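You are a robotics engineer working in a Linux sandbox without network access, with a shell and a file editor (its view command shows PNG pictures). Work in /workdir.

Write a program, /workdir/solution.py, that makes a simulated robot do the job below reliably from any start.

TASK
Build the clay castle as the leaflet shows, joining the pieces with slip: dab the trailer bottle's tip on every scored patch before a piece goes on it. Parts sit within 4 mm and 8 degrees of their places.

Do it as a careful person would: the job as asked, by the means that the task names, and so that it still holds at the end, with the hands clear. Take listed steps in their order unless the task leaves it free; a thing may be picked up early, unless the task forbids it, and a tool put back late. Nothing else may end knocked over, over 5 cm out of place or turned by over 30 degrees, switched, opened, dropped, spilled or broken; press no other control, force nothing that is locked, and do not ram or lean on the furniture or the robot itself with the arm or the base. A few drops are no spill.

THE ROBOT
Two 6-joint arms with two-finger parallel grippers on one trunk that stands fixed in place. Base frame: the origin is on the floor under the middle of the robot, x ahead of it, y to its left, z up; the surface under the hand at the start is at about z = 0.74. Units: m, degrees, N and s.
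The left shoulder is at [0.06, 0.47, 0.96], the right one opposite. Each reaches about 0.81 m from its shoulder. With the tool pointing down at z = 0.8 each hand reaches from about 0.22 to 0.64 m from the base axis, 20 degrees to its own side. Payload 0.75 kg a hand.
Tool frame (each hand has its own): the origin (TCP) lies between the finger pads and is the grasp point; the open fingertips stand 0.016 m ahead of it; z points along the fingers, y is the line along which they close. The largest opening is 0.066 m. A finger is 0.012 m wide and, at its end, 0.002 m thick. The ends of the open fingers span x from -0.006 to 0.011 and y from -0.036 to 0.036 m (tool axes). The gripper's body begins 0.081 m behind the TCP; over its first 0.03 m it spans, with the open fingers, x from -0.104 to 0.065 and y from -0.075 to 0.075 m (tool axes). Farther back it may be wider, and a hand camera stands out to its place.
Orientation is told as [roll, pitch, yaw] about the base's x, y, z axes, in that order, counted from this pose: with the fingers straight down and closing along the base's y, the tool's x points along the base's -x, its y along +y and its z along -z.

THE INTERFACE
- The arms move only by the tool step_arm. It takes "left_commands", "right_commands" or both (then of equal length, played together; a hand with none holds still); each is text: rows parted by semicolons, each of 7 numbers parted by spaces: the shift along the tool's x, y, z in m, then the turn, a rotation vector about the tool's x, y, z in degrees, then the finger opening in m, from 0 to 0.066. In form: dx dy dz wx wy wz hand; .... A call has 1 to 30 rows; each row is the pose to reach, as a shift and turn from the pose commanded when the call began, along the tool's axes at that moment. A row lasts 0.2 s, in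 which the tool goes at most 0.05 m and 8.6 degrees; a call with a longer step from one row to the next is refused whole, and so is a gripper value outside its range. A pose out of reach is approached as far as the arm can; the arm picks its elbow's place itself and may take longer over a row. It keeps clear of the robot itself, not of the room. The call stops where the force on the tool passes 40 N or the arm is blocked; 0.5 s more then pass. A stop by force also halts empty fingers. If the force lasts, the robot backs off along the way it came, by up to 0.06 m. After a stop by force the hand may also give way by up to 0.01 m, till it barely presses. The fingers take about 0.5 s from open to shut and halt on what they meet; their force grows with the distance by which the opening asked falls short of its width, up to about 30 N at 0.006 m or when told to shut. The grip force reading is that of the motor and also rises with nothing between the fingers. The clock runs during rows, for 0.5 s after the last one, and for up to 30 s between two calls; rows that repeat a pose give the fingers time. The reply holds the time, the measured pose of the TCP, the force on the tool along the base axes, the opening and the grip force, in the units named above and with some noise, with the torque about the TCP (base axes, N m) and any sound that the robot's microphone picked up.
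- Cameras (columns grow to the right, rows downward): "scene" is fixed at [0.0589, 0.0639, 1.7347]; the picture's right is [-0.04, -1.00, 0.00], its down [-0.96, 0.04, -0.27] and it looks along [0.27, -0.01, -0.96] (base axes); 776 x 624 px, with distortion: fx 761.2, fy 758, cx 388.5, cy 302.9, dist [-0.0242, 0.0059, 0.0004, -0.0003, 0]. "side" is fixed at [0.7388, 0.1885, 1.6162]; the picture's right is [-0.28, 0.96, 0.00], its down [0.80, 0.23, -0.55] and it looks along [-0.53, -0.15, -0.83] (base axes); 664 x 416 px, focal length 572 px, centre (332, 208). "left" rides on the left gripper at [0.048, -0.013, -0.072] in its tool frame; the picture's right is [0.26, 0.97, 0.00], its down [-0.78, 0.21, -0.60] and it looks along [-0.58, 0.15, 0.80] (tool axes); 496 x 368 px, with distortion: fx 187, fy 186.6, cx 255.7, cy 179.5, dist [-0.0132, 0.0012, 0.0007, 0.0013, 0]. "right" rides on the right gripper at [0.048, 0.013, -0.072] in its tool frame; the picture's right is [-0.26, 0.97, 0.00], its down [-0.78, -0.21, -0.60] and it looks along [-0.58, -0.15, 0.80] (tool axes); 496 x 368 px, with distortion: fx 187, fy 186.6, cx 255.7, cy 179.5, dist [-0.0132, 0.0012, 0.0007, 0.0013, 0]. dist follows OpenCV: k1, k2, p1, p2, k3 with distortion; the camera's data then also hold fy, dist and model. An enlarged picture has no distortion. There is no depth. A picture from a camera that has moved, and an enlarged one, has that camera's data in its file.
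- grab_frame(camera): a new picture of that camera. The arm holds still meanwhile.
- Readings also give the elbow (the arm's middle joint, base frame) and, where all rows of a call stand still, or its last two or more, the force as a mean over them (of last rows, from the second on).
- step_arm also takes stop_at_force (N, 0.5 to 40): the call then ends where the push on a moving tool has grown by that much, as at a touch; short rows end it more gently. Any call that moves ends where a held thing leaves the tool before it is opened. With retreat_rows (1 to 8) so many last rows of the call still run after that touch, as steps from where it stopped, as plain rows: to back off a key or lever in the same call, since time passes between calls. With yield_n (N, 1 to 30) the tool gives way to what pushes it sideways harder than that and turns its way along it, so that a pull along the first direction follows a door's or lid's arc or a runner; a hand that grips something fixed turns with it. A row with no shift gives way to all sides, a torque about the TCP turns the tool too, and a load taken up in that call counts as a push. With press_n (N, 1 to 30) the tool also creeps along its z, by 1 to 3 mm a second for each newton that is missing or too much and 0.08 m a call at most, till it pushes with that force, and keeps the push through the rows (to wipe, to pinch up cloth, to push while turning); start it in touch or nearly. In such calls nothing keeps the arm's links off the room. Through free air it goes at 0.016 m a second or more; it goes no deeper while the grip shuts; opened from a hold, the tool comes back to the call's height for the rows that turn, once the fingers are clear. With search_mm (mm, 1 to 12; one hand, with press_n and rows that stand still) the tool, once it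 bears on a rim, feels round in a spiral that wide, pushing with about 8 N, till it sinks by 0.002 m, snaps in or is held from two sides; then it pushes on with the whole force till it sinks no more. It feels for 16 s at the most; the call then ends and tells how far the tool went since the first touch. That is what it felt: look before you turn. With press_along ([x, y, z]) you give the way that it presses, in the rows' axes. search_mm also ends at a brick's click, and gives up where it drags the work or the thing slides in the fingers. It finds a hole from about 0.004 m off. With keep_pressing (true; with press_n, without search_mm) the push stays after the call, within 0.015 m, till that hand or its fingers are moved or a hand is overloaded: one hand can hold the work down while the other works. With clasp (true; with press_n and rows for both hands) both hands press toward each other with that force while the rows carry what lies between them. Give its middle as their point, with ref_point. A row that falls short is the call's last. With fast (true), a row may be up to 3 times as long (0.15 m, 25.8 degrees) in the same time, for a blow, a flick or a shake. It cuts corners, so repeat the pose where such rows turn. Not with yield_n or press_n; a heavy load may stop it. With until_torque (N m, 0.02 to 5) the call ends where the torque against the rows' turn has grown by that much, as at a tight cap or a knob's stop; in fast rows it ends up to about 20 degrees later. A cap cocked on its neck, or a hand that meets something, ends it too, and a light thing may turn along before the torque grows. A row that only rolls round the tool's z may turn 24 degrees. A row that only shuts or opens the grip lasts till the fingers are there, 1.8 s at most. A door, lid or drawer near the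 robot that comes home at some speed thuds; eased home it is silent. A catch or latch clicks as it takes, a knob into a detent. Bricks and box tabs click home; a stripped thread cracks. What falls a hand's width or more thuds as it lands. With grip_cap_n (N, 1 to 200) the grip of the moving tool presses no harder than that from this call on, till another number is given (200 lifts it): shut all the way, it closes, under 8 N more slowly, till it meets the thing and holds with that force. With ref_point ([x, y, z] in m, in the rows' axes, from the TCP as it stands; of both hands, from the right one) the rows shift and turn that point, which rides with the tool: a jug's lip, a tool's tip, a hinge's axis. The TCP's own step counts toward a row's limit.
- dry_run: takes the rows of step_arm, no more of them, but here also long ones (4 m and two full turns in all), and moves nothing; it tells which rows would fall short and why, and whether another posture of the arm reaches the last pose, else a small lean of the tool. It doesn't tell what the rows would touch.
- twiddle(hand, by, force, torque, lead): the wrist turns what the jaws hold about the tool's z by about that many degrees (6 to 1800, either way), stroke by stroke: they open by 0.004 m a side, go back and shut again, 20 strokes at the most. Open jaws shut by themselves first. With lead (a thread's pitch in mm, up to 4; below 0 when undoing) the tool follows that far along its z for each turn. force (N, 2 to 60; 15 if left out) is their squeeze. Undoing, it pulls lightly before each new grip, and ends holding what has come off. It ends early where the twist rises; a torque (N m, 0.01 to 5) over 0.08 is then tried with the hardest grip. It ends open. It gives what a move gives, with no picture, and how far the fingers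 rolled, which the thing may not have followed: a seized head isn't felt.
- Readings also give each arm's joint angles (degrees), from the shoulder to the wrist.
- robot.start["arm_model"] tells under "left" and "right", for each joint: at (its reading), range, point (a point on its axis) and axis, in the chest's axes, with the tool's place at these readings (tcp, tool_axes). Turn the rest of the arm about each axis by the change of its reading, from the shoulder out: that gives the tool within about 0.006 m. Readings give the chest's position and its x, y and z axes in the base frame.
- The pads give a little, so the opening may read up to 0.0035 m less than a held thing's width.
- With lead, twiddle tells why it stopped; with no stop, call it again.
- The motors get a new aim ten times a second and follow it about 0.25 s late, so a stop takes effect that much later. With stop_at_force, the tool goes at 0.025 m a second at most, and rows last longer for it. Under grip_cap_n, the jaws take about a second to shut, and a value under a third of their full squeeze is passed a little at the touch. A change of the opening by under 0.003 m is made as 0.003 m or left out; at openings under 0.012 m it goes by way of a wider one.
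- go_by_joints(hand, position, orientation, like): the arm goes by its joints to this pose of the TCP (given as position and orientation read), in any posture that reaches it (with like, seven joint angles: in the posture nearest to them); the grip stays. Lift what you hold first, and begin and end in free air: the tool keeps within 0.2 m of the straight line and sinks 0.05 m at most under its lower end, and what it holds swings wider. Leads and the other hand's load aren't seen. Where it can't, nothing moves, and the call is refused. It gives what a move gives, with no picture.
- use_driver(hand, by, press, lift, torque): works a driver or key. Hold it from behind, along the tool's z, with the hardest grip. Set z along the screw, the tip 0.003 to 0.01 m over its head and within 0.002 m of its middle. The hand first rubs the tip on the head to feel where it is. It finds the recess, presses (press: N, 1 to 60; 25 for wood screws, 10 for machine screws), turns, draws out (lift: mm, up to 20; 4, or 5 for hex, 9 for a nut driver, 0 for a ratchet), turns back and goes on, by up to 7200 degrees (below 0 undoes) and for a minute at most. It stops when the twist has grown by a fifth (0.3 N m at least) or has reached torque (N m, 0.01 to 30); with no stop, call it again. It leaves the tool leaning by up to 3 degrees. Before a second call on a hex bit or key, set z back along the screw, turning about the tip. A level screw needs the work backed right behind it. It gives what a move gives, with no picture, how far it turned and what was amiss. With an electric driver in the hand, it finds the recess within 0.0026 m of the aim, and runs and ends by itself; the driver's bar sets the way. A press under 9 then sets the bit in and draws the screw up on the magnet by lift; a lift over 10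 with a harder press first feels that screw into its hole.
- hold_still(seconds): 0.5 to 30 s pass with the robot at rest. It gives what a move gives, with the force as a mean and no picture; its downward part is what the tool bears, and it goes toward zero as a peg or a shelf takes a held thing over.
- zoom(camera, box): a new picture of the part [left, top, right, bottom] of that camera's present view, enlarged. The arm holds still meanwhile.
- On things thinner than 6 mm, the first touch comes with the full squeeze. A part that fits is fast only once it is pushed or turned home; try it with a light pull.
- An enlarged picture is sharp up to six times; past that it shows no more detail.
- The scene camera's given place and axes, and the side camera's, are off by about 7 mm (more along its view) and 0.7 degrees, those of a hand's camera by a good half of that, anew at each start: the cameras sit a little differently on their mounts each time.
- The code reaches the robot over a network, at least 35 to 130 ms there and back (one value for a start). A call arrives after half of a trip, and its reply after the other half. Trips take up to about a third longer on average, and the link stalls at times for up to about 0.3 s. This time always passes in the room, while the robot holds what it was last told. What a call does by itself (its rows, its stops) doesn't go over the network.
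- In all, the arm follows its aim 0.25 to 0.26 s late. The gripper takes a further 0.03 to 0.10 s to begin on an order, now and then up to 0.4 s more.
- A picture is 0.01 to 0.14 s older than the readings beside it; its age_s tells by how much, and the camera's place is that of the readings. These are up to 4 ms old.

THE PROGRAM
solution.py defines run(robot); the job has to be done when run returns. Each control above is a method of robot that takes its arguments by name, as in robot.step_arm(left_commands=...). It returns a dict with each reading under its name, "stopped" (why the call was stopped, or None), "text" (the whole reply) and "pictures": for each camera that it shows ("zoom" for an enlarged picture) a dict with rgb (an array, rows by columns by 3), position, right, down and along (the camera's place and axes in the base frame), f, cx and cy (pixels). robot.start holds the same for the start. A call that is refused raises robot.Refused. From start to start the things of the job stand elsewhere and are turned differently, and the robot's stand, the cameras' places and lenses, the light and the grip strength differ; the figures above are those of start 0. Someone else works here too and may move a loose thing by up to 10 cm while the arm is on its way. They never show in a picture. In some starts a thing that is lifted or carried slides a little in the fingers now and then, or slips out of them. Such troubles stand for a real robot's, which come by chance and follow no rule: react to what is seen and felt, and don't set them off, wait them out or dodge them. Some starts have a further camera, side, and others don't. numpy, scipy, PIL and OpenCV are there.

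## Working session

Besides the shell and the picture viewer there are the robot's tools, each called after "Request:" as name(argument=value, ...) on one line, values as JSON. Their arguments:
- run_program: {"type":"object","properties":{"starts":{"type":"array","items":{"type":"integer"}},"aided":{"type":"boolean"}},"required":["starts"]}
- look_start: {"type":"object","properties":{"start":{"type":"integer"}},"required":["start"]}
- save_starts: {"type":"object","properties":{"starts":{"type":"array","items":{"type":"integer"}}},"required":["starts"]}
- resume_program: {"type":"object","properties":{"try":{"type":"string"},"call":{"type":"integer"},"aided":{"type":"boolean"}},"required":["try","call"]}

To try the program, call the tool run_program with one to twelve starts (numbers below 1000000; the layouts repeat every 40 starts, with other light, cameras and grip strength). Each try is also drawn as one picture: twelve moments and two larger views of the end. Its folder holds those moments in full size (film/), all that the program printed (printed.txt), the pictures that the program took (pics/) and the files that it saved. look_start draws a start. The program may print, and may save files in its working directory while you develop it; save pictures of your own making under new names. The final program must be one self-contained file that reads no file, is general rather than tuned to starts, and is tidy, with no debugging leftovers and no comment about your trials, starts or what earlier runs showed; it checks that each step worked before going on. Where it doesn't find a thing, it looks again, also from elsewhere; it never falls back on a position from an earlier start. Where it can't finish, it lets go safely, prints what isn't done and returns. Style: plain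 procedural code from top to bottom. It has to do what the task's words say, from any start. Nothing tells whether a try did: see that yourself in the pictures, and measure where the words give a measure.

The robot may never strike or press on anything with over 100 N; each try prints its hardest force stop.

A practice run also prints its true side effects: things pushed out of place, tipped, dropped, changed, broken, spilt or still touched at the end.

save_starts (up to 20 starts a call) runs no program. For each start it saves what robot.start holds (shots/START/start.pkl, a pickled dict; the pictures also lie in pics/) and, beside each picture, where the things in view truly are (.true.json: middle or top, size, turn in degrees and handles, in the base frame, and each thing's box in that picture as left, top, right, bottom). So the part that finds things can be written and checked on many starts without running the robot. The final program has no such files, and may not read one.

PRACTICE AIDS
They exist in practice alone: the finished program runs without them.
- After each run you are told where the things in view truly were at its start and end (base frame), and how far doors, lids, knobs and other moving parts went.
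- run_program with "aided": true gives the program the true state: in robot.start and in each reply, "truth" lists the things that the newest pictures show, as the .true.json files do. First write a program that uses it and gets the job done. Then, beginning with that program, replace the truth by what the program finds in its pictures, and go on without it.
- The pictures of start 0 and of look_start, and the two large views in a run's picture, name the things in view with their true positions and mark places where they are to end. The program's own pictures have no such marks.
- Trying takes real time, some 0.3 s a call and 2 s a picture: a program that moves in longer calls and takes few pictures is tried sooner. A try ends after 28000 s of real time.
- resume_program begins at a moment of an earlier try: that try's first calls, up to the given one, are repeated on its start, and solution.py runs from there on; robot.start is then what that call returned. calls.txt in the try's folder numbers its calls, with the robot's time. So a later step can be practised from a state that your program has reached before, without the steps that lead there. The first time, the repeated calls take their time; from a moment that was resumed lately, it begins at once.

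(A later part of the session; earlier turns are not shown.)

```bash
cd /workdir && cat dev/p3_*.py dev/p4_*.py dev/p5_*.py
```

```text
# ---------------------------------------------------------------- the table as the scene camera shows it

FINE, COARSE = 0.6 * MM, 1.2 * MM


def plan_view(eye, low, high, pixel):
    """An empty view from the eye straight down on the rectangle low..high of the board's level."""
    size = np.round((high - low)[::-1] / pixel).astype(int)
    centre = (high - eye[:2])[::-1] / pixel
    return make_view(np.zeros((size[1], size[0], 3), np.uint8), pose([[0, -1, 0], [-1, 0, 0], [0, 0, -1]], eye),
                     (eye[2] - BOARD_Z) / pixel, *centre)


def lens_of(view):
    return np.array([[view.f, 0, view.centre[0]], [0, view.f, view.centre[1]], [0, 0, 1]])


def paint(target, source, like=None):
    """Draw a view into another from the same place; with like, at that picture's exposure."""
    warp = lens_of(target) @ target.T[:3, :3].T @ source.T[:3, :3] @ np.linalg.inv(lens_of(source))
    size = tuple(int(n) for n in target.size)
    rgb = cv2.warpPerspective(source.rgb, warp, size, borderMode=cv2.BORDER_REPLICATE)
    if like is None:
        target.rgb = rgb
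        return
    inside = cv2.warpPerspective(np.full(source.rgb.shape[:2], 255, np.uint8), warp, size) == 255
    x, y, width, height = cv2.boundingRect(inside.astype(np.uint8))
    if width:
        part = np.s_[y:y + height, x:x + width]
        mask = inside[part][..., None]
        wanted, got = (cv2.blur(((image[part] + 1.0) * mask).astype(np.float32), (41, 41)) for image in (like, rgb))
        np.copyto(target.rgb[part], np.clip(rgb[part] * wanted / np.maximum(got, 1e-3), 0, 255), "unsafe", mask)


def find_board(picture):
    """The board's pose, from its outline in the whole scene picture."""
    view = plan_view(picture.T[:3, 3], np.array([0.0, -0.85]), np.array([0.85, 0.75]), 2.5 * MM)
    paint(view, picture)
    maps, best = edge_maps(view, 2), (0, None)
    for yaw in np.arange(-105, -74.9, 1.0) * DEG:
        board = body("board", pose(rot_z(yaw), (0.4, 0, TABLE_Z)))
        _, pixels, normals = edge_points(view, board, 8)
        places = np.array([(x, y, TABLE_Z) for x in np.arange(0.25, 0.6, 0.004) for y in np.arange(-0.3, 0.2, 0.004)])
        shifts = (project(view, places) - project(view, board.T[:3, 3])).astype(np.float32)
        score = look_up(maps, direction_layer(normals), pixels[:, 0] + shifts[:, :1], pixels[:, 1] + shifts[:, 1:])
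        ends = np.abs(normals[:, 0]) > 0.7
        far = ~ends & (pixels[:, 1] < pixels[:, 1].mean())
        score = score[:, ends].mean(1) + 0.8 * score[:, far].mean(1) + 0.4 * score[:, ~ends & ~far].mean(1)
        best = max(best, (score.max(), pose(rot_z(yaw), places[score.argmax()])), key=lambda b: b[0])
    return body("board", best[1])


def tile_boxes(picture, points):
    """Boxes, each a third of the picture wide and high, that cover these points."""
    size = picture.size // 3
    pixels = project(picture, points)
    pixels = pixels[((pixels > 0) & (pixels < picture.size)).all(1)]
    boxes = []
    while len(pixels):
        left = pixels[:, 0].min()
        top = pixels[pixels[:, 0] < left + size[0] - 16, 1].min()
        corner = np.clip(np.array([left, top], int) - 8, 0, picture.size - size)
        boxes.append([int(n) for n in (*corner, *(corner + size))])
        pixels = pixels[~((pixels >= corner) & (pixels <= corner + size)).all(1)]
    return boxes


def silhouette(view, things):
    mask = np.zeros(view.size[::-1], np.uint8)
    for thing in things:
        for part in thing.shape.parts:
            hull = cv2.convexHull(np.round(8 * project(view, apply(thing.T, part.corners))).astype(np.int32))
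            cv2.fillConvexPoly(mask, hull, 1, shift=3)
    return mask


def grown(mask, pixels):
    return cv2.dilate(mask, cv2.getStructuringElement(cv2.MORPH_ELLIPSE, (2 * pixels + 1,) * 2))


def clay_map(view, board):
    """How much each pixel of a plan view has the clay's colour and not that of the wood around it (0 to 1)."""
    bright, hue, blue = cv2.GaussianBlur(channels(view), (0, 0), 1.0).transpose(2, 0, 1)
    on_board = silhouette(view, [board]) > 0
    wood, clay = np.percentile(hue[on_board], [50, 94])
    sample = on_board & (hue > clay)
    dark = np.clip((np.median(bright[sample]) - 0.45 - bright) / 0.25, 0, 1)
    bluish = np.clip((blue - np.median(blue[sample]) - 0.06) / 0.06, 0, 1)
    hue = np.where(dark * bluish > 0.5, wood, hue)
    width = int(0.1 * view.f / (view.T[2, 3] - BOARD_Z))
    around = cv2.morphologyEx(cv2.blur(hue, (9, 9)), cv2.MORPH_OPEN, np.ones((width // 4, width), np.uint8))
    around = np.where(on_board, wood, np.maximum(around, wood))
    return np.clip((hue - around) / np.maximum(0.8 * (clay - around), 0.3 * (clay - wood)), 0, 1)


def ground_at(board, point, margin=0.0):
    inside = np.abs(apply(inverse(board.T), point)[:2]) < board.shape.corners.max(0)[:2] - margin
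    return BOARD_Z if inside.all() else TABLE_Z


def resting(kind, R, view, pixel, board):
    """The thing turned by R with its middle at this pixel and its lowest corner on the ground."""
    shape = SHAPES[kind]
    drop = -((shape.corners - shape.middle) @ R[2]).min()
    z = ground_at(board, onto_level(view, pixel, BOARD_Z + drop)) + drop
    return body(kind, pose(R, onto_level(view, pixel, z) - R @ shape.middle))


def lying_faces(kind):
    """The turns from upright that lay a thing flat in another way."""
    side, end, over = rot_x(90 * DEG), rot_y(90 * DEG), rot_x(180 * DEG)
    if "wall" in kind:
        return [side, end]
    return {"tower": [side], "bottle": [side], "roof": [over, side], "cone": [rot_x(124 * DEG)],
            "spire": [rot_x(126 * DEG)]}.get(kind, [])


def attitudes(kind, how):
    """Turns that cover the ways a thing can be "upright", "lying" flat or "leaning"."""
    shape = SHAPES[kind]
    if how == "upright":
        count = int(2 * np.pi * max(shape.radius, 0.03) / (5 * MM) / shape.turns) if shape.turns else 1
        return [rot_z(2 * np.pi * k / count / max(shape.turns, 1)) for k in range(count)]
    box = kind not in ("roof", "spire", "cone", "bottle")
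    if how == "lying":
        return [rot_z(yaw * DEG) @ R for R in lying_faces(kind) for yaw in range(0, 180 if box else 360, 9)]
    tilts = np.arange(15, 46 if kind == "turret" else 91 if box else 181, 15)
    rolls = {0: [0], 2: [0, 25, 65, 90, 115, 155], 4: [0, 30, 60]}[shape.turns]
    return [rot_z(yaw * DEG) @ rot_x(tilt * DEG) @ rot_z(roll * DEG) for tilt in tilts for roll in rolls
            for yaw in range(0, 180 if box and tilt == 90 else 360, 12)]


def seat_spread(thing, shift_mm, turn_deg):
    """How a thing can be off: along its support if it stands flat, else in any way."""
    if thing.flat:
        return spread([shift_mm, shift_mm, 0.15], [0.15, 0.15, turn_deg])
    return spread([shift_mm] * 3, [turn_deg] * 3)


def candidates(survey, kind, seed, how):
    """The best fitting poses of one kind of thing near a pixel of the coarse plan."""
    coarse, shape = survey.coarse, SHAPES[kind]
    reach = int(0.7 * shape.radius / COARSE) + 4
    shifts = np.mgrid[-reach:reach + 1:2, -reach:reach + 1:2].reshape(2, -1).T.astype(np.float32)
    shifts = shifts[np.hypot(*shifts.T) <= reach]
    maps, rough = edge_maps(coarse, 2), []
    inner = shape.middle + 0.7 * (RNG.dirichlet(np.full(len(shape.corners), 1.5 / len(shape.corners)), 24)
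                                  @ shape.corners - shape.middle)
    for R in attitudes(kind, how):
        thing = resting(kind, R, coarse, seed, survey.board)
        _, pixels, normals = edge_points(coarse, thing, max(4, 0.12 * shape.radius / COARSE), plain=True)
        if len(pixels) > 8:
            inside = project(coarse, apply(thing.T, inner)).astype(np.float32)
            score = look_up(maps, direction_layer(normals), pixels[:, 0] + shifts[:, :1],
                            pixels[:, 1] + shifts[:, 1:]).mean(1)
            if "stand" not in kind:
                score += 0.4 * look_up(survey.clay[None], 0, inside[:, 0] + shifts[:, :1],
                                       inside[:, 1] + shifts[:, 1:]).mean(1)
            rough.append((score.max(), R, seed + shifts[score.argmax()]))
    found = []
    for _, R, pixel in sorted(rough, key=lambda r: -r[0])[:12 if how == "leaning" else 3]:
        thing = resting(kind, R, coarse, pixel, survey.board)
        thing.flat = how != "leaning"
        judge(survey, thing, seat_spread(thing, 2.0, 6.0))
        found.append(thing)
    return found


def judge(survey, thing, factor):
    """Fit a thing to the fine plan; score it by its edges and by how well it covers a clay-coloured area."""
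    view = cropped(survey.fine, middle_of(thing), thing.shape.radius + 0.02, FINE)
    fit(view, [thing], [freedom([thing], factor)], [PLATFORM], survey.things, step=3)
    mask = silhouette(survey.coarse, [thing])
    x, y, width, height = cv2.boundingRect(mask)
    part = np.s_[max(y - 12, 0):y + height + 12, max(x - 12, 0):x + width + 12]
    mask, clay, rest = mask[part], survey.clay[part], survey.explained[part] == 0
    covered = clay[mask > 0].sum()
    beside = clay[(grown(mask, 8) > grown(mask, 1)) & rest].sum()
    colour = 0.4 * covered / max(mask.sum(), 1) + 0.3 * covered / max(covered + 2 * beside, 1)
    on_table = apply(inverse(survey.board.T), middle_of(thing))[1] > -0.125
    thing.score = on_table * (thing.match * thing.seen / (thing.seen + 8) + (0.6 if "stand" in thing.kind else colour))


def prepare_survey(fine, board, leaflet):
    small = cv2.resize(fine.rgb[:fine.size[1] // 2 * 2, :fine.size[0] // 2 * 2], None, fx=0.5, fy=0.5,
                       interpolation=cv2.INTER_AREA)
    coarse = make_view(small, fine.T, fine.f / 2, *((fine.centre - 0.5) / 2))
    worked = body("board", board.T)
    worked.shape = solid([block((-520, 420), (-145, 225), (0, 9))])
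    barred = grown(silhouette(coarse, [leaflet]), 2) | (1 - silhouette(coarse, [worked]))
    return Record(fine=fine, coarse=coarse, board=board, clay=clay_map(coarse, board), barred=barred,
                  explained=barred, things=[])


def accept(survey, thing):
    survey.things.append(thing)
    survey.explained = survey.explained | grown(silhouette(survey.coarse, [thing]), 2)


def seeds_of(survey):
    """Pixels in the clay-coloured areas that no thing explains yet, each with the size of its area."""
    mask = ((survey.clay > 0.5) & (survey.explained == 0)).astype(np.uint8)
    count, labels, stats, middles = cv2.connectedComponentsWithStats(cv2.morphologyEx(
        cv2.morphologyEx(mask, cv2.MORPH_CLOSE, np.ones((3, 3), np.uint8)), cv2.MORPH_OPEN, np.ones((4, 4), np.uint8)))
    seeds = []
    for label in range(1, count):
        area = stats[label, cv2.CC_STAT_AREA] * COARSE ** 2
        if area > 1.6e-4:
            seeds.append((middles[label], area))
            depth = cv2.distanceTransform((labels == label).astype(np.uint8), cv2.DIST_L2, 3)
            for _ in range(min(int(area / 12e-4), 4)):
                cv2.circle(depth, tuple(int(n) for n in seeds[-1][0]), int(max(depth.max(), 0.022 / COARSE)), 0, -1)
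                if depth.max() > 3:
                    seeds.append((np.array(cv2.minMaxLoc(depth)[3], float), area))
    return seeds


def detect(survey, missing, seeds=None):
    """Look for the missing kinds: first for clear cases that stand, then in any attitude. Gives the things found."""
    found, missing, tried = [], list(missing), {}
    for ways, enough in ((["upright"], 1.15), (["upright", "lying"], 1.1), (["upright", "lying", "leaning"], 1.1),
                         (["upright", "lying", "leaning"], 0.85)):
        pool = []
        for (seed, area), kind, how in itertools.product(seeds or seeds_of(survey), sorted(set(missing)), ways):
            if area > 0.2 * SHAPES[kind].radius ** 2 and (how == "upright" or "stand" not in kind and kind != "floor"):
                key = (*seed.astype(int) // 3, kind, how)
                if key not in tried:
                    tried[key] = candidates(survey, kind, seed, how)
                    for thing in tried[key]:
                        inland = ground_at(survey.board, middle_of(thing), 0.025) == BOARD_Z
                        thing.score += 0.1 * (how == "upright" and inland) - (how == "leaning") * (0.05 + 0.15 * inland)
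                pool += tried[key]
        for thing in sorted(pool, key=lambda t: -t.score - 3 * t.shape.radius):
            mask = silhouette(survey.coarse, [thing]) > 0
            taken = (survey.explained > survey.barred)[mask].mean() if mask.any() else 1
            unsure = ground_at(survey.board, middle_of(thing), 0.015) != BOARD_Z and "leaning" not in ways
            if thing.kind in missing and thing.score > enough + 0.3 * unsure and taken < 0.45:
                accept(survey, thing)
                missing.remove(thing.kind)
                found.append(thing)
                thing.rivals = [t.T for t in sorted(pool, key=lambda t: -t.score) if t.kind == thing.kind
                                and np.linalg.norm(middle_of(t) - middle_of(thing)) < 0.02][:6]
    return found


# ---------------------------------------------------------------- the arms

WORLD = Record()
TOOL_DOWN = np.diag([-1.0, 1.0, -1.0])
UPPER_ARM = np.array([0.0596, 0, 0.3])
FOREARM, WRIST_TO_TOOL, WIDEST = 0.3, 0.1997, 0.066
LOWEST = np.array([-120, -70, 36, -150, 18, -166]) * DEG
HIGHEST = np.array([120, 66, 160, 150, 116, 166]) * DEG
PLAY = np.array([0.25, 0.72, 0.36, 0.1, 0.1, 0.22]) * DEG
SAG = np.array([0.0, 1.15, 0.0, 0.0, 0.5, 0.0]) * DEG
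ERROR_SPREAD = np.r_[np.array([1.2, 1.2, 1.2, 2.2, 2.2, 2.2]) * DEG, [1.5 * MM] * 3, [0.35 * DEG] * 3,
                     12 * MM, 12 * MM, 2 * MM, 0.15 * DEG, 0.15 * DEG, 0.8 * DEG, [0.9 * MM] * 3, [0.2 * DEG] * 3]


def shoulder_of(arm):
    return np.array([0.06, -0.47 * arm.side, 0.96])


def links(arm, q):
    """The elbow, the wrist and the tool's pose at these joint readings."""
    upper = rot_z(arm.side * q[0]) @ rot_y(q[1])
    lower = upper @ rot_y(q[2])
    R = lower @ rot_z(arm.side * q[3]) @ rot_y(q[4]) @ rot_z(arm.side * q[5])
    elbow = shoulder_of(arm) + upper @ UPPER_ARM
    wrist = elbow + FOREARM * lower[:, 2]
    return elbow, wrist, pose(R, wrist + WRIST_TO_TOOL * R[:, 2])


def joints_of(arm, T):
    """The joint readings for read tool poses (any leading axes); NaN where a pose is out of reach."""
    x, y, z = np.moveaxis(T[..., :3, 3] - WRIST_TO_TOOL * T[..., :3, 2] - shoulder_of(arm), -1, 0)
    waist, out, upper = np.arctan2(y, x), np.hypot(x, y), np.linalg.norm(UPPER_ARM)
    cosine = (out * out + z * z - upper ** 2 - FOREARM ** 2) / (2 * upper * FOREARM)
    bend = np.arccos(np.where(np.abs(cosine) <= 1, cosine, np.nan))
    crank = np.arctan2(UPPER_ARM[0], UPPER_ARM[2])
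    lean = np.arctan2(out, z) - np.arctan2(FOREARM * np.sin(bend), upper + FOREARM * np.cos(bend)) - crank
    pitch = (lean + bend + crank)[..., None]
    radial = np.cos(waist)[..., None] * T[..., 0, :3] + np.sin(waist)[..., None] * T[..., 1, :3]
    across = np.cos(waist)[..., None] * T[..., 1, :3] - np.sin(waist)[..., None] * T[..., 0, :3]
    under = np.cos(pitch) * radial - np.sin(pitch) * T[..., 2, :3]
    along = np.sin(pitch) * radial + np.cos(pitch) * T[..., 2, :3]
    return np.stack([arm.side * waist, lean, bend + crank, arm.side * np.arctan2(across[..., 2], under[..., 2]),
                     np.arccos(np.clip(along[..., 2], -1, 1)),
                     arm.side * np.arctan2(along[..., 1], -along[..., 0])], -1)


def small_move(twist):
    return pose(rot_about(twist[3:]), twist[:3])


def base_error(error):
    return twisted(np.eye(4), error[12:18], np.array([0.4, 0, BOARD_Z]))


def tool_at(arm, q=None, error=None):
    """Where the fingers truly are at these readings. The error holds offsets of the joints, of the tool,
    of the base against the scene picture, and a rest that is true only near the last look."""
    q = arm.q if q is None else q
    error = arm.error if error is None else error
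    return base_error(error) @ links(arm, q + error[:6])[2] @ small_move(error[6:12] + error[18:])


def joints_for(arm, T):
    """The readings at which the fingers truly have these poses."""
    error = arm.error
    return joints_of(arm, inverse(base_error(error)) @ T @ inverse(small_move(error[6:12] + error[18:]))) - error[:6]


def joint_room(q):
    """How far the nearest joint is from the end of its useful range (below 0: out of reach)."""
    return np.nan_to_num(np.minimum(q - LOWEST, HIGHEST - q).min(-1), nan=-1.0)


def read_pose(reply, arm):
    R = Rotation.from_euler("xyz", reply[arm.name + "_orientation"], degrees=True).as_matrix()
    return pose(R @ TOOL_DOWN, reply[arm.name + "_position"])


def take_readings(reply):
    WORLD.time = reply["t"]
    for arm in WORLD.arms:
        arm.q = joints_of(arm, read_pose(reply, arm))
        if np.isnan(arm.q).any():
            arm.q = np.delete(np.array(reply[arm.name + "_joint angles"], float), 2) * DEG
        arm.opening = reply[arm.name + "_opening"]


def new_arm(name, start):
    arm = Record(name=name, side=1.0 if name == "right" else -1.0, asked=WIDEST, held=None, grip=None, width=0.0,
                 error=np.zeros(24), doubt=np.diag(ERROR_SPREAD ** 2), last_look=None, looks=0, fingers_found=False,
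                 way=np.zeros(6), lag=np.zeros(6), last_settled=np.zeros(6), parked=False)
    tool = read_pose(start, arm)
    arm.command = pose(TOOL_DOWN if np.trace(TOOL_DOWN @ tool[:3, :3]) > 2.99 else tool[:3, :3],
                       tool[:3, 3] + 0.005 * UP)
    arm.lens = view_of(start["pictures"][name])
    arm.mount = inverse(tool) @ arm.lens.T
    return arm


def send(arm, poses, **options):
    """Command these read poses, in rows short enough for the arm."""
    rows = []
    for T in poses:
        last = rows[-1] if rows else arm.command
        twist = twist_between(last, T)
        count = int(max(np.linalg.norm(twist[:3]) / 0.048, np.linalg.norm(twist[3:]) / (8.3 * DEG))) + 1
        rows += [twisted(last, twist * k / count, last[:3, 3]) for k in range(1, count + 1)]
    for first in range(0, len(rows), 30):
        steps = [inverse(arm.command) @ T for T in rows[first:first + 30]]
        text = ";".join(" ".join(f"{n:.6f}" for n in (*S[:3, 3], *rot_vector(S[:3, :3]) / DEG, arm.asked))
                        for S in steps)
        reply = WORLD.robot.step_arm(**{arm.name + "_commands": text}, **options)
        take_readings(reply)
        arm.command = arm.command @ steps[-1]
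        arm.command[:3, :3] = Rotation.from_matrix(arm.command[:3, :3]).as_matrix()
        dropped = arm.held is not None and ("left the tool" in reply["text"] or arm.opening < 3 * MM)
        if dropped:
            arm.held.lost, arm.held = True, None
        if dropped or reply["stopped"] or "out of reach" in reply["text"]:
            if reply["stopped"]:
                arm.command = read_pose(reply, arm)
            else:
                arm.command = links(arm, arm.q - expected_lag(arm, arm.q, arm.way))[2]
            arm.way = np.zeros(6)
            raise Trouble(f"the {arm.name} hand lost its hold" if dropped else
                          f"the {arm.name} arm stopped: {reply['stopped'] or 'out of reach'}")


def expected_lag(arm, q, way):
    """How far weight and friction leave the joints from their aims after they have moved that way."""
    load = np.linalg.norm((links(arm, q)[1] - shoulder_of(arm))[:2]) / 0.47
    return arm.lag + SAG * [1, 1.6 * load - 0.6, 1, 1, 1, 1] - way * PLAY * [1, load, 1, 1, 1, 1]


def drive(arm, legs):
    """Go through joint readings, each in at least so many rows, aiming past them by the expected lag."""
    if not min(joint_room(goal) for goal, _ in legs) > -5 * DEG:
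        raise Trouble(f"the {arm.name} arm cannot reach there")
    last, poses = arm.q, []
    for goal, rows in legs:
        twist = twist_between(links(arm, last)[2], links(arm, goal)[2])
        rows = max(rows, int(max(np.linalg.norm(twist[:3]) / 0.04, np.linalg.norm(twist[3:]) / (7.5 * DEG),
                                 np.abs(goal - last).max() / (7.5 * DEG))) + 1)
        arm.way = np.where(np.abs(goal - last) > 0.05 * DEG, np.sign(goal - last), arm.way)
        poses += [links(arm, q - expected_lag(arm, q, arm.way))[2] for q in np.linspace(last, goal, rows + 1)[1:]]
        last = goal
    arm.parked = False
    send(arm, poses)


def raised(arm, q, shift):
    """Readings for the tool shifted upward and leaning slightly, so that on the way back to q the three big
    joints all turn forward: only then does their friction repeat."""
    tool = links(arm, q)[2]
    J = np.array([twist_between(tool, links(arm, q + 1e-5 * e)[2]) / 1e-5 for e in np.eye(6)]).T
    leads = -np.array([0.4, 0.95]) * DEG * np.linalg.norm(shift) / (12 * MM)
    return q + np.linalg.lstsq(np.vstack([J[:3], np.eye(6)[[0, 2]], 0.01 * J[3:]]), np.r_[shift, leads, 0, 0, 0],
                               rcond=None)[0]


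def settle(arm, goal, before=(), way=UP, touch=False):
    """Come down slowly on these readings. Gives the height by which the tool stayed above them."""
    legs = list(before)
    run = (goal - (legs[-1][0] if legs else arm.q))[:3] / DEG
    if (run < [0.15, 0.35, 0.4]).any() or run.max() > 4:
        legs.append((raised(arm, goal, 12 * MM * way), int(np.clip(np.abs(run).max() / 1.2, 3, 7))))
    drive(arm, legs + [(goal, 5)])
    short = tool_at(arm)[2, 3] - tool_at(arm, goal)[2, 3]
    if not touch and short < 8 * MM:
        arm.lag = arm.lag + (arm.q - goal) * (0.55 if np.abs(goal - arm.last_settled).max() < 6 * DEG else 0.9)
        arm.last_settled = goal
    return short


def set_fingers(arm, opening):
    arm.asked = float(np.clip(opening, 0, WIDEST))
    send(arm, [arm.command])


# ---------------------------------------------------------------- which piece it is, and which way up

LONG_WALLS = ("window wall", "gate wall")


def give_variants(thing):
    """List what a thing with this outline could be. What stands is taken as the right way up till seen otherwise."""
    turns = [np.eye(3)]
    if "wall" in thing.kind or thing.kind in ("tower", "turret"):
        turns.append(rot_x(np.pi))
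    if thing.kind == "turret":
        turns += [turn(angle * DEG) for turn in (rot_x, rot_y) for angle in (90, -90)]
    middle = thing.shape.middle
    thing.variants = [Record(kind=kind, turn=pose(R, middle - R @ middle))
                      for kind in (LONG_WALLS if thing.kind in LONG_WALLS else [thing.kind]) for R in turns]
    for variant in thing.variants:
        variant.odds = (tilt_of(thing.T @ variant.turn) < 10 * DEG) * (1.0 if thing.kind == "turret" else 2.5)
    choose_variant(thing)


def choose_variant(thing):
    thing.variants.sort(key=lambda v: -v.odds)
    best = thing.variants[0]
    thing.kind, thing.shape, thing.T = best.kind, SHAPES[best.kind], thing.T @ best.turn
    back = inverse(best.turn)
    for variant in thing.variants:
        variant.turn = back @ variant.turn
    thing.known = len(thing.variants) == 1 or best.odds - thing.variants[1].odds > 2


def scoring(view, thing, patch, blockers):
    """How strongly scored a patch looks, point by point (NaN where it is not seen well), and these points."""
    x, y, z, half_x, half_y = patch
    points = apply(thing.T, np.stack(np.meshgrid(x + np.arange(-half_x, half_x, 0.5 * MM),
                                                 y + np.arange(-half_y, half_y, 0.5 * MM), [z]), -1)[:, :, 0])
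    pixels = project(view, points).astype(np.float32)
    light = np.log(cv2.remap(view.rgb, pixels, None, cv2.INTER_LINEAR).mean(2).astype(np.float32) + 10)
    strength = np.abs(cv2.GaussianBlur(light, (0, 0), 0.6) - cv2.GaussianBlur(light, (0, 0), 3.5))
    sight = view.T[:3, 3] - points.mean((0, 1))
    distance = np.linalg.norm(sight)
    unseen = hidden(view.T[:3, 3], points.reshape(-1, 3), without(blockers, thing), 1.0 * MM).reshape(strength.shape)
    unseen |= ((pixels < 2) | (pixels > view.size - 3)).any(2)
    unseen |= sight @ thing.T[:3, 2] < 0.22 * distance or distance / view.f > 0.9 * MM
    return np.where(unseen, np.nan, strength), points


def weigh(view, thing, blockers):
    """Add what this picture says for each variant: scoring where it belongs, and the outlines of the openings."""
    blockers, outlines = without(blockers, thing), []
    sight = view.T[:3, 3] - middle_of(thing)
    distance = np.linalg.norm(sight)
    for variant in thing.variants:
        trial = body(variant.kind, thing.T @ variant.turn)
        trial.known = True
        for patch in trial.shape.scored:
            strength, _ = scoring(view, trial, patch * [1, 1, 1, 0.8, 0.8], blockers)
            if np.isnan(strength).mean() < 0.4:
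                variant.odds += np.clip(4.5 * np.log(np.nanmedian(strength) / 0.05 + 1e-6), -3, 3)
        if trial.shape.openings and abs(sight @ trial.T[:3, 1]) > 0.25 * distance:
            points, pixels, normals = edge_points(view, trial, 2.0, (), blockers)
            local = np.abs(apply(inverse(trial.T), points) - trial.shape.middle)
            inner = (local < trial.shape.corners.max(0) - trial.shape.middle - np.array([3, -1, 3]) * MM).all(1)
            offset, clear = nearest_edges(view, pixels[inner], normals[inner], 2.5) if inner.any() else (0, np.zeros(0))
            on_edge = (np.abs(offset) < 1.5) * np.minimum(clear / 0.6, 1)
            outlines.append((on_edge - 0.45).sum() * 2.0 * distance / view.f / (6 * MM))
    for variant, evidence in zip(thing.variants, outlines):
        variant.odds += max(evidence - max(outlines), -4)
    choose_variant(thing)


def tell_long_walls_apart():
    """One is the gate wall and one the window wall: settle it once their looks differ enough."""
    walls = [t for t in WORLD.pieces if t.kind in LONG_WALLS and not t.lost]
    if len(walls) == 2:
        leads = [np.subtract(*(max([v.odds for v in wall.variants if v.kind == kind], default=-99)
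                               for kind in LONG_WALLS)) for wall in walls]
        if abs(leads[0] - leads[1]) > 3.5:
            for wall, kind in zip(walls, LONG_WALLS[::1 if leads[0] > leads[1] else -1]):
                wall.variants = [v for v in wall.variants if v.kind == kind]
                choose_variant(wall)
```

```bash
cd /workdir && cat dev/p6_*.py dev/p7_*.py dev/p8_*.py
```

```text
# ---------------------------------------------------------------- free ways

def present():
    """The things whose place is known and which no hand holds."""
    return [t for t in WORLD.things if not t.lost and all(t is not arm.held for arm in WORLD.arms)]


def hand_solids(tool, opening):
    fingers = [body(f"finger {side}", tool @ pose(None, (0, side * opening / 2, 0))) for side in (1, -1)]
    return fingers + [body("palm", tool)]


def with_load(arm, tool):
    """The hand's solids at this pose, with what it holds."""
    if arm.held is None:
        return hand_solids(tool, arm.asked)
    return hand_solids(tool, arm.width) + [body(arm.held.kind, tool @ arm.grip)]


def gap(movers, things, far=0.03):
    """About the least distance between two groups of solids (below 0 if they overlap), or far if it is more."""
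    middles = np.array([middle_of(t) for t in things]).reshape(-1, 3)
    radii = np.array([t.shape.radius for t in things])
    for mover in movers:
        for i in np.flatnonzero(np.linalg.norm(middles - middle_of(mover), axis=1) - radii < mover.shape.radius + far):
            T = inverse(things[i].T) @ mover.T
            for a, b in itertools.product(mover.shape.parts, things[i].shape.parts):
                if (apply(T, a.corners) @ b.planes[:, :3].T + b.planes[:, 3]).min(0).max() < far:
                    depths = [apply(move, one.dots) @ other.planes[:, :3].T + other.planes[:, 3]
                              for one, other, move in ((a, b, T), (b, a, inverse(T)))]
                    far = min(far, max(min(d.max(1).min() for d in depths), *(d.min(0).max() for d in depths)))
    return far


def discomfort(arm, tools):
    """For true poses of the tool: a cost that grows with its tilt and near the joints' ends; infinite out of reach."""
    room = joint_room(joints_for(arm, tools))
    tilt = np.arccos(np.clip(-tools[..., 2, 2], -1, 1))
    cost = (tilt / (45 * DEG)) ** 2 + 2 * np.clip(1 - room / (18 * DEG), 0, 1) ** 2
    return np.where((room > 0) & (tilt < 63 * DEG), cost, np.inf)


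def lifted(arm, q, height):
    """Readings for the tool so much higher, drawn in toward the shoulder where the arm would be too short."""
    _, wrist, tool = links(arm, q)
    out = wrist + height * UP - shoulder_of(arm)
    allowed = np.sqrt(max(np.linalg.norm(wrist - shoulder_of(arm)), 0.585) ** 2 - out[2] ** 2)
    inward = out * [1, 1, 0] * max(1 - allowed / np.linalg.norm(out[:2]), 0)
    higher = joints_of(arm, shifted(tool, height * UP - inward))
    if not np.abs(higher - q).max() < 70 * DEG:
        higher = q - np.eye(6)[1] * height / 0.5
    return np.clip(higher, np.minimum(LOWEST, q), np.maximum(HIGHEST, q))


def steps_between(arm, a, b):
    twist = twist_between(links(arm, a)[2], links(arm, b)[2])
    return np.linspace(a, b, int(np.linalg.norm(twist[:3]) / 0.02 + np.abs(b - a).max() / (14 * DEG)) + 2)[1:]


def way_to(arm, goal):
    """Legs that lead to the goal readings, as high over the things as is needed."""
    things = present() + WORLD.fixtures
    ends = [tool_at(arm, q) for q in (arm.q, goal)]
    end_gaps = [gap(with_load(arm, T), things) for T in ends]
    far = np.linalg.norm(twist_between(*ends) * [1, 1, 0, 0.1, 0.1, 0.1]) > 0.05
    lowest = BOARD_Z + (0.10 if arm.held is None else 0.055) * far
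    best = (-1.0, None)
    for extra in (0, 0.025, 0.05, 0.08, 0.12, 0.17):
        level = max(lowest, min(T[2, 3] for T in ends)) + extra
        vias = [lifted(arm, q, level - T[2, 3]) for q, T in zip((arm.q, goal), ends) if level > T[2, 3] + 4 * MM]
        spare = 1.0
        for q in np.vstack([steps_between(arm, a, b) for a, b in zip([arm.q] + vias, vias + [goal])]):
            tool = tool_at(arm, q)
            needed = min([22 * MM] + [g - 3 * MM + 0.4 * np.linalg.norm(twist_between(T, tool) * [1, 1, 0, .1, .1, .1])
                                      for g, T in zip(end_gaps, ends)])
            spare = min(spare, gap(with_load(arm, tool), things, needed + 1 * MM) - needed)
            if spare < best[0]:
                break
        best = max(best, (spare, vias), key=lambda b: b[0])
        if spare >= 0:
            break
    if best[0] < -14 * MM:
        raise Trouble(f"the {arm.name} hand has no free way")
    return [(q, 1) for q in best[1]]


def approach(arm, tool):
    """Travel to a pose in free air and come to rest on it from above."""
    goal = joints_for(arm, tool)
    if not joint_room(goal) > -4 * DEG:
        raise Trouble(f"the {arm.name} arm cannot reach there")
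    settle(arm, goal, way_to(arm, raised(arm, goal, 12 * MM * UP)))


def back_off(arm, shift):
    """Move the tool straight by this shift."""
    goal = joints_for(arm, shifted(tool_at(arm), shift))
    if not (joint_room(goal) > -4 * DEG and np.abs(goal - arm.q).max() < 45 * DEG):
        goal = lifted(arm, arm.q, np.linalg.norm(shift))
    drive(arm, [(arm.q + 0.3 * (goal - arm.q), 2), (goal, 2)])


def park(arm):
    if not arm.parked:
        goal = joints_of(arm, pose(TOOL_DOWN, (0.3, -0.6 * arm.side, 1.0)))
        drive(arm, way_to(arm, goal) + [(goal, 1)])
        arm.parked = True


# ---------------------------------------------------------------- looking with a hand camera

def corners_of(*things):
    return np.vstack([apply(t.T, t.shape.corners) for t in things])


def hand_view(arm, points, least=0.5):
    """An enlarged picture of the hand's camera that holds these points, and at least that share of its field."""
    lens, tool = arm.lens, tool_at(arm)
    lens.T = tool @ arm.mount
    pixels = project(lens, points)
    low, high = np.clip([pixels.min(0) - 18, pixels.max(0) + 18], 0, lens.size)
    size = (lens.size * np.clip(((high - low) / lens.size).max(), least, 0.9)).astype(int)
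    corner = np.clip((low + high - size) / 2, 0, lens.size - size).astype(int)
    reply = WORLD.robot.zoom(camera=arm.name, box=[int(n) for n in (*corner, *(corner + size))])
    view = view_of(reply["pictures"]["zoom"])
    view.T = lens.T
    view.riders = hand_solids(tool, arm.opening + MM * (arm.held is not None))[:2]
    return view


def find_fingers(arm):
    """Measure how the camera sits against the open fingers."""
    set_fingers(arm, WIDEST)
    tool = tool_at(arm)
    view = hand_view(arm, apply(tool, np.array([[0, -0.04, 0], [0, 0.04, 0]])), 0.4)
    fingers, view.riders = view.riders, []
    for finger in fingers:
        finger.shape = solid(finger.shape.parts[:1])
    match = fit(view, fingers, [freedom(None, spread(3, 0.35), view.T[:3, 3].copy())], step=3)
    if match > 0.55:
        arm.mount = inverse(tool) @ view.T
    return match > 0.55


def best_fit(view, things, focus, freedoms_for, tries, **options):
    """Fit, try by try, till all agrees well. A try is a width of the freedoms and, if any, another pose for the
    first focus to start from. Gives the best try's quality and freedoms."""
    movers = [view] + view.riders + things
    start, best = [t.T for t in movers], (-1.0,)
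    for width, rival in tries:
        for thing, T in zip(movers, start):
            thing.T = T
        if rival is not None:
            focus[0].T = rival
        freedoms = freedoms_for(width)
        overall = fit(view, things, freedoms, **options)
        quality = min([overall + 0.15] + [t.match * min(t.seen / 25, 1) for t in focus]) - 0.02 * width
        if quality > best[0]:
            best = (quality, freedoms, [t.T for t in movers], [(t.seen, t.match) for t in things])
        if quality > (0.68 if rival is None else 0.85):
            break
    for thing, T in zip(movers, best[2]):
        thing.T = T
    for thing, (seen, match) in zip(things, best[3]):
        thing.seen, thing.match = seen, match
    return best[:2]


def fit_held(arm, view):
    """Measure how the held thing sits in the fingers; it may have slid or swung about the pads."""
    held, tool = arm.held, tool_at(arm)
    held.T = tool @ arm.grip
    pads = apply(tool, PADS)

    def freedoms_for(width):
        return [freedom([held], spread([1.5 * width, 0.5, 1.5 * width], [1.2, 2.5 * width, 1.2], tool[:3, :3]), pads)]

    quality, _ = best_fit(view, [held], [held], freedoms_for, [(width, None) for width in (1, 2.5, 5, 5)], step=3)
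    if quality < 0.35:
        raise Trouble(f"the {held.kind} is not seen in the fingers")
    arm.grip = inverse(tool) @ held.T
    view.riders.append(held)


def loose_spread(thing, width):
    """How far a thing may be from where it was last seen."""
    if thing.flat:
        turn = min(2.5, 0.07 / thing.shape.radius) * (thing.shape.turns > 0)
        return seat_spread(thing, 1.8 * width, turn * width)
    return spread(3.0 * width, [6 * width, 6 * width, 6 * width * (thing.shape.turns > 0)], thing.T[:3, :3])


def camera_doubt(arm):
    """Let the local part of the arm's error fade with the way gone; gives how the errors move the tool."""
    kept = np.exp(-np.linalg.norm(arm.q - arm.last_look) / (25 * DEG)) if arm.last_look is not None else 1.0
    scale = np.r_[np.ones(18), np.full(6, kept)]
    arm.error, arm.last_look = arm.error * scale, arm.q
    arm.doubt = arm.doubt * np.outer(scale, scale) + np.diag(ERROR_SPREAD ** 2 * (1.001 - scale ** 2))
    tool = tool_at(arm)
    return np.array([twist_between(tool, tool_at(arm, error=arm.error + 1e-5 * e)) / 1e-5 for e in np.eye(24)]).T


def look(arm, focus, points, least=0.5, rivals=()):
    """Take a picture of these points and fit all that it shows. This corrects the arm's error, the grip, and
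    the poses of the things in focus."""
    J = camera_doubt(arm)
    tool = tool_at(arm)
    view = hand_view(arm, points, least)
    if arm.held is not None:
        fit_held(arm, view)
    camera, S = view.T, J @ arm.doubt @ J.T
    groups = [WORLD.castle] + [[t] for t in without(present(), *WORLD.castle)] + [[WORLD.board]]
    groups = [g for g in groups if among(g[0], focus) or sum(len(edge_points(view, t, 8, plain=True)[0]) for t in g) > 5]
    things = view.things = [t for group in groups for t in group]
    before = [t.T for t in things]
    if not focus and sum(len(edge_points(view, t, 4, things, view.riders)[0]) for t in things) < 100:
        return view

    def freedoms_for(width):
        return [freedom(None, np.linalg.cholesky(S), tool[:3, 3])] + [
            freedom(g, loose_spread(g[0], width if among(g[0], focus) else 0.8)) for g in groups]

    tries = [(1.5, T) for T in rivals] + [(width, None) for width in ((1, 1, 2.5, 2.5) if arm.looks > 1 else [1] * 8)]
    quality, freedoms = best_fit(view, things, focus, freedoms_for, tries, screens=[PLATFORM, WORLD.leaflet])
    if quality < 0.42:
        for thing, T in zip(things, before):
            thing.T = T
        WORLD.doubted = focus
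        raise Trouble(f"the {focus[0].kind if focus else 'table'} is not where the {arm.name} hand expected it")
    for group in groups:
        for thing in group:
            fitted, kept = thing.T, among(group[0], focus)
            if thing.loose and len(thing.variants) > 1 and thing.match > 0.6 and (kept or thing.flat > thing.known):
                weigh(view, thing, things + view.riders)
            if not kept:
                thing.T = before[0] @ inverse(fitted) @ thing.T
            del before[0]
    tell_long_walls_apart()
    gain = arm.doubt @ J.T @ np.linalg.inv(S)
    for _ in range(3):
        arm.error = arm.error + gain @ twist_between(tool_at(arm), view.T @ inverse(camera) @ tool)
    arm.doubt = arm.doubt - gain @ (S - freedoms[0].covariance) @ gain.T
    arm.looks += 1
    return view


def go_view(arm, point, distance, wanted):
    """Bring the camera that far from a point, as nearly in the wanted direction from it as is comfortable."""
    leans = [np.eye(3)] + [rot_about(np.array([np.cos(a), np.sin(a), 0]) * tilt * DEG)
                           for tilt in (15, 30, 45) for a in np.arange(8) * np.pi / 4]
    turns = np.array([lean @ rot_z(yaw * DEG) @ TOOL_DOWN for lean in leans for yaw in range(0, 360, 20)])
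    sight = arm.mount[:3, :3] @ rot_x(12 * DEG) @ UP
    tools = np.tile(np.eye(4), (len(turns), 1, 1))
    tools[:, :3, :3], tools[:, :3, 3] = turns, point - turns @ (arm.mount[:3, 3] + distance * sight)
    cost = discomfort(arm, tools) + 5 * (1 + turns @ sight @ wanted / np.linalg.norm(wanted))
    cost += 0.3 * np.nan_to_num(np.abs(joints_for(arm, tools) - arm.q).max(1))
    things = present() + WORLD.fixtures
    for i in np.argsort(cost)[:np.isfinite(cost).sum()]:
        eye = apply(tools[i], arm.mount[:3, 3])
        if gap(with_load(arm, tools[i]), things) > (22 if arm.looks else 29) * MM and not hidden(
                eye, np.array([point + 0.04 * (eye - point) / distance]), without(things, TABLE)).any():
            goal = joints_for(arm, tools[i])
            return drive(arm, way_to(arm, goal) + [(goal, 3), (goal, 1)])
    raise Trouble(f"the {arm.name} hand finds no place to look from")


def use_arm(arm):
    """Clear the other arm away; on first use, learn this one's errors from a few looks at the board."""
    park(without(WORLD.arms, arm)[0])
    for attempt in range(7):
        if arm.looks >= 3 and arm.fingers_found:
            return
        point = apply(WORLD.board.T, [arm.side * (0.1, 0.0, 0.17)[attempt % 3], 0, 0.03])
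        wanted = np.array([(-0.5, 0.0, 1), (-0.1, -0.8 * arm.side, 1), (-0.3, 0.4 * arm.side, 1)][attempt % 3])
        arm.asked = WIDEST
        go_view(arm, point, 0.25 if arm.looks else 0.3, wanted)
        arm.fingers_found = arm.fingers_found or find_fingers(arm)
        try:
            look(arm, [], point[None], 0.8)
        except Trouble:
            continue
    raise Trouble(f"the {arm.name} hand does not recognise the table")


# ---------------------------------------------------------------- finding the things

IN_STAND = pose(None, (0, 0, 12 * MM))


def board_grid(xs, ys, zs):
    return apply(WORLD.board.T, np.array(list(itertools.product(xs, ys, zs))))


def plan_of(picture, tiles):
    centre = WORLD.board.T[:2, 3]
    plan = plan_view(picture.T[:3, 3], centre - [0.2, 0.42], centre + [0.32, 0.56], FINE)
    paint(plan, picture)
    whole = plan.rgb.copy()
    for tile in tiles:
        paint(plan, tile, whole)
    return plan


def scene_plan():
    """A plan of the table from enlarged scene pictures, set right by the board's outline."""
    for arm in WORLD.arms:
        park(arm)
    picture = view_of(WORLD.robot.grab_frame(camera="scene")["pictures"]["scene"])
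    first = WORLD.leaflet is None
    if first:
        WORLD.board = find_board(picture)
    board = WORLD.board
    area = board_grid(np.arange(-0.5, 0.381, 0.02), np.arange(-0.14, 0.201, 0.02), [0.02])
    plan = plan_of(picture, [view_of(WORLD.robot.zoom(camera="scene", box=box)["pictures"]["zoom"])
                             for box in tile_boxes(picture, area)])
    for share in (1, 0.5):
        match = fit(plan, [board], [freedom(None, share * spread([2, 2, 10], [0.6, 0.6, 0.5]), middle_of(board))],
                    [PLATFORM], step=5)
    if match < 0.3:
        raise Trouble("the board is not seen")
    if first:
        leaflet = WORLD.leaflet = body("leaflet", board.T @ pose(None, (0.025, 0.1535, 0)))
        fit(cropped(plan, middle_of(leaflet), 0.35, 1.5 * MM), [leaflet],
            [freedom([leaflet], spread([6, 15, 0], [0, 0, 1.5]), leaflet.T[:3, 3].copy())])
        WORLD.fixtures += [board, leaflet]
    return plan


def hand_plan(arm, along):
    """A plan of one part of the board from a hand's camera."""
    use_arm(arm)
    point = apply(WORLD.board.T, [along, 0.02, 0.01])
    go_view(arm, point, 0.28, UP)
    return plan_of(look(arm, [], point[None], 0.8), [])


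def outline_kind(thing):
    return "window wall" if thing.kind in LONG_WALLS else thing.kind


def take_over(thing, found, survey):
    """A lost thing is this one that was found."""
    T = found.T
    if thing is WORLD.floor and len(WORLD.castle) > 1:
        T = max(T, T @ pose(rot_z(np.pi)), key=lambda A: A[:3, 0] @ thing.T[:3, 0])
        for piece in WORLD.castle[1:]:
            piece.T = T @ inverse(thing.T) @ piece.T
    thing.T, thing.lost, thing.rivals = T, False, found.rivals
    thing.flat = found.flat and ground_at(WORLD.board, middle_of(thing), 0.012) == BOARD_Z and (
        tilt_of(T) < 5 * DEG or thing.kind == "turret")
    thing.sure = thing.flat
    if among(thing, WORLD.pieces):
        give_variants(thing)
        if thing.flat:
            weigh(survey.fine, thing, survey.things)


def locate(plan, check):
    """Search a plan for the lost things; with check, first see whether the others are still in their places."""
    survey, stand, bottle = prepare_survey(plan, WORLD.board, WORLD.leaflet), WORLD.stand, WORLD.bottle
    for thing in WORLD.castle[1:]:
        accept(survey, thing)
    for thing in without(present(), *WORLD.castle[1:]):
        trial = body(thing.kind, thing.T)
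        survey.things, accepted = without(present(), thing), survey.things
        judge(survey, trial, loose_spread(thing, 1.0))
        survey.things = accepted
        thing.lost = check and trial.score < 0.95 and (trial.seen > 30 or thing is not bottle)
        if not thing.lost:
            accept(survey, thing)
    bottle.lost = bottle.lost or (stand.lost and among(bottle, present()))
    lost = [t for t in without(WORLD.things, bottle) if t.lost]
    kinds = ["bottle in stand" if t is stand and bottle.lost else outline_kind(t) for t in lost]
    for found in detect(survey, kinds) if lost else ():
        take_over(next(t for t, kind in zip(lost, kinds) if t.lost and kind == found.kind), found, survey)
    if stand.lost:
        grid = project(survey.coarse, board_grid(np.arange(-0.36, 0.4, 0.05), np.arange(-0.1, 0.16, 0.05), [0.04]))
        for found in detect(survey, ["stand"], [(pixel, 1.0) for pixel in grid]):
            take_over(stand, found, survey)
    if bottle.lost and not stand.lost:
        home = body("bottle", stand.T @ IN_STAND)
        survey.things = [t for t in survey.things if "stand" not in t.kind] + [stand]
        judge(survey, home, spread([1, 1, 2], [2, 2, 0]))
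        elsewhere = detect(survey, ["bottle"]) if home.match < 0.5 else []
        if elsewhere:
            take_over(bottle, elsewhere[0], survey)
        elif home.match > 0.3:
            bottle.T, bottle.lost, bottle.flat, bottle.sure = stand.T @ IN_STAND, False, False, True
    tell_long_walls_apart()


def find_things():
    """Look over the table with the scene camera, and with the hands for what that does not show."""
    for thing in WORLD.doubted:
        thing.lost = True
    WORLD.doubted = []
    locate(scene_plan(), True)
    left, right = WORLD.arms
    for arm, along in ((left, -0.2), (left, -0.38), (right, 0.0), (right, 0.24)):
        if any(t.lost for t in WORLD.things) and arm.held is None and not WORLD.floor.lost:
            locate(hand_plan(arm, along), False)


def bottle_is_home():
    return np.linalg.norm((inverse(WORLD.stand.T @ IN_STAND) @ WORLD.bottle.T)[:3, 3]) < 15 * MM


def aligned(T, piece):
    """Of the poses that have the same outline as T, the one turned least from the piece's."""
    turns = [v.turn for v in piece.variants] or [np.eye(4)]
    return max((T @ turn @ like for turn in turns for like in likes_of(piece.shape)),
               key=lambda A: np.trace(A[:3, :3].T @ piece.T[:3, :3]))


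def telling_side(piece, sides_seen):
    """The direction from which a look would tell most about a piece."""
    faces = [(piece.T @ v.turn)[:3, 2] for v in piece.variants if v.odds > piece.variants[0].odds - 2.01]
    if "wall" in piece.kind:
        faces = [piece.T[:3, 1], -piece.T[:3, 1]]
    home = min((shoulder_of(arm) - middle_of(piece) for arm in WORLD.arms), key=np.linalg.norm)
    sides = [np.array([0.7 * np.cos(a), 0.7 * np.sin(a), 0.71]) for a in np.arange(16) * np.pi / 8]
    return max(sides, key=lambda side: sum(np.clip(face @ side, 0, 0.6) for face in faces) * (not piece.known)
               + 0.5 * home @ side - 2 * sum(max(side @ seen - 0.55, 0) for seen in sides_seen))


def inspect(piece):
    """Look at a piece from several sides till two looks agree on its pose and it is clear which way up it is."""
    arm = min(WORLD.arms, key=lambda a: np.linalg.norm(shoulder_of(a) - middle_of(piece)))
    sides_seen, looks = [], 0
    while not (piece.sure and (piece.known or not piece.variants)):
        if len(sides_seen) == 6:
            if not looks:
                raise Trouble(f"the {piece.kind} cannot be made out")
            piece.sure = piece.known = True
            return
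        use_arm(arm)
        arm.asked = WIDEST
        sides_seen.append(telling_side(piece, sides_seen))
        go_view(arm, middle_of(piece), 0.14 + piece.shape.radius, sides_seen[-1])
        last = piece.T
        try:
            look(arm, [piece], corners_of(piece), 0.45,
                 [] if piece.flat else [piece.T] + [aligned(T, piece) for T in piece.rivals])
        except Trouble:
            if piece.flat:
                raise
            continue
        change = np.linalg.norm(apply(aligned(last, piece), piece.shape.middle) - middle_of(piece))
        turned = rot_vector(aligned(last, piece)[:3, :3].T @ piece.T[:3, :3]) * [1, 1, piece.shape.turns > 0]
        piece.sure = piece.sure or (looks > 0 and change < 6 * MM and np.linalg.norm(turned) < 6 * DEG)
        looks, WORLD.doubted = looks + 1, []
```

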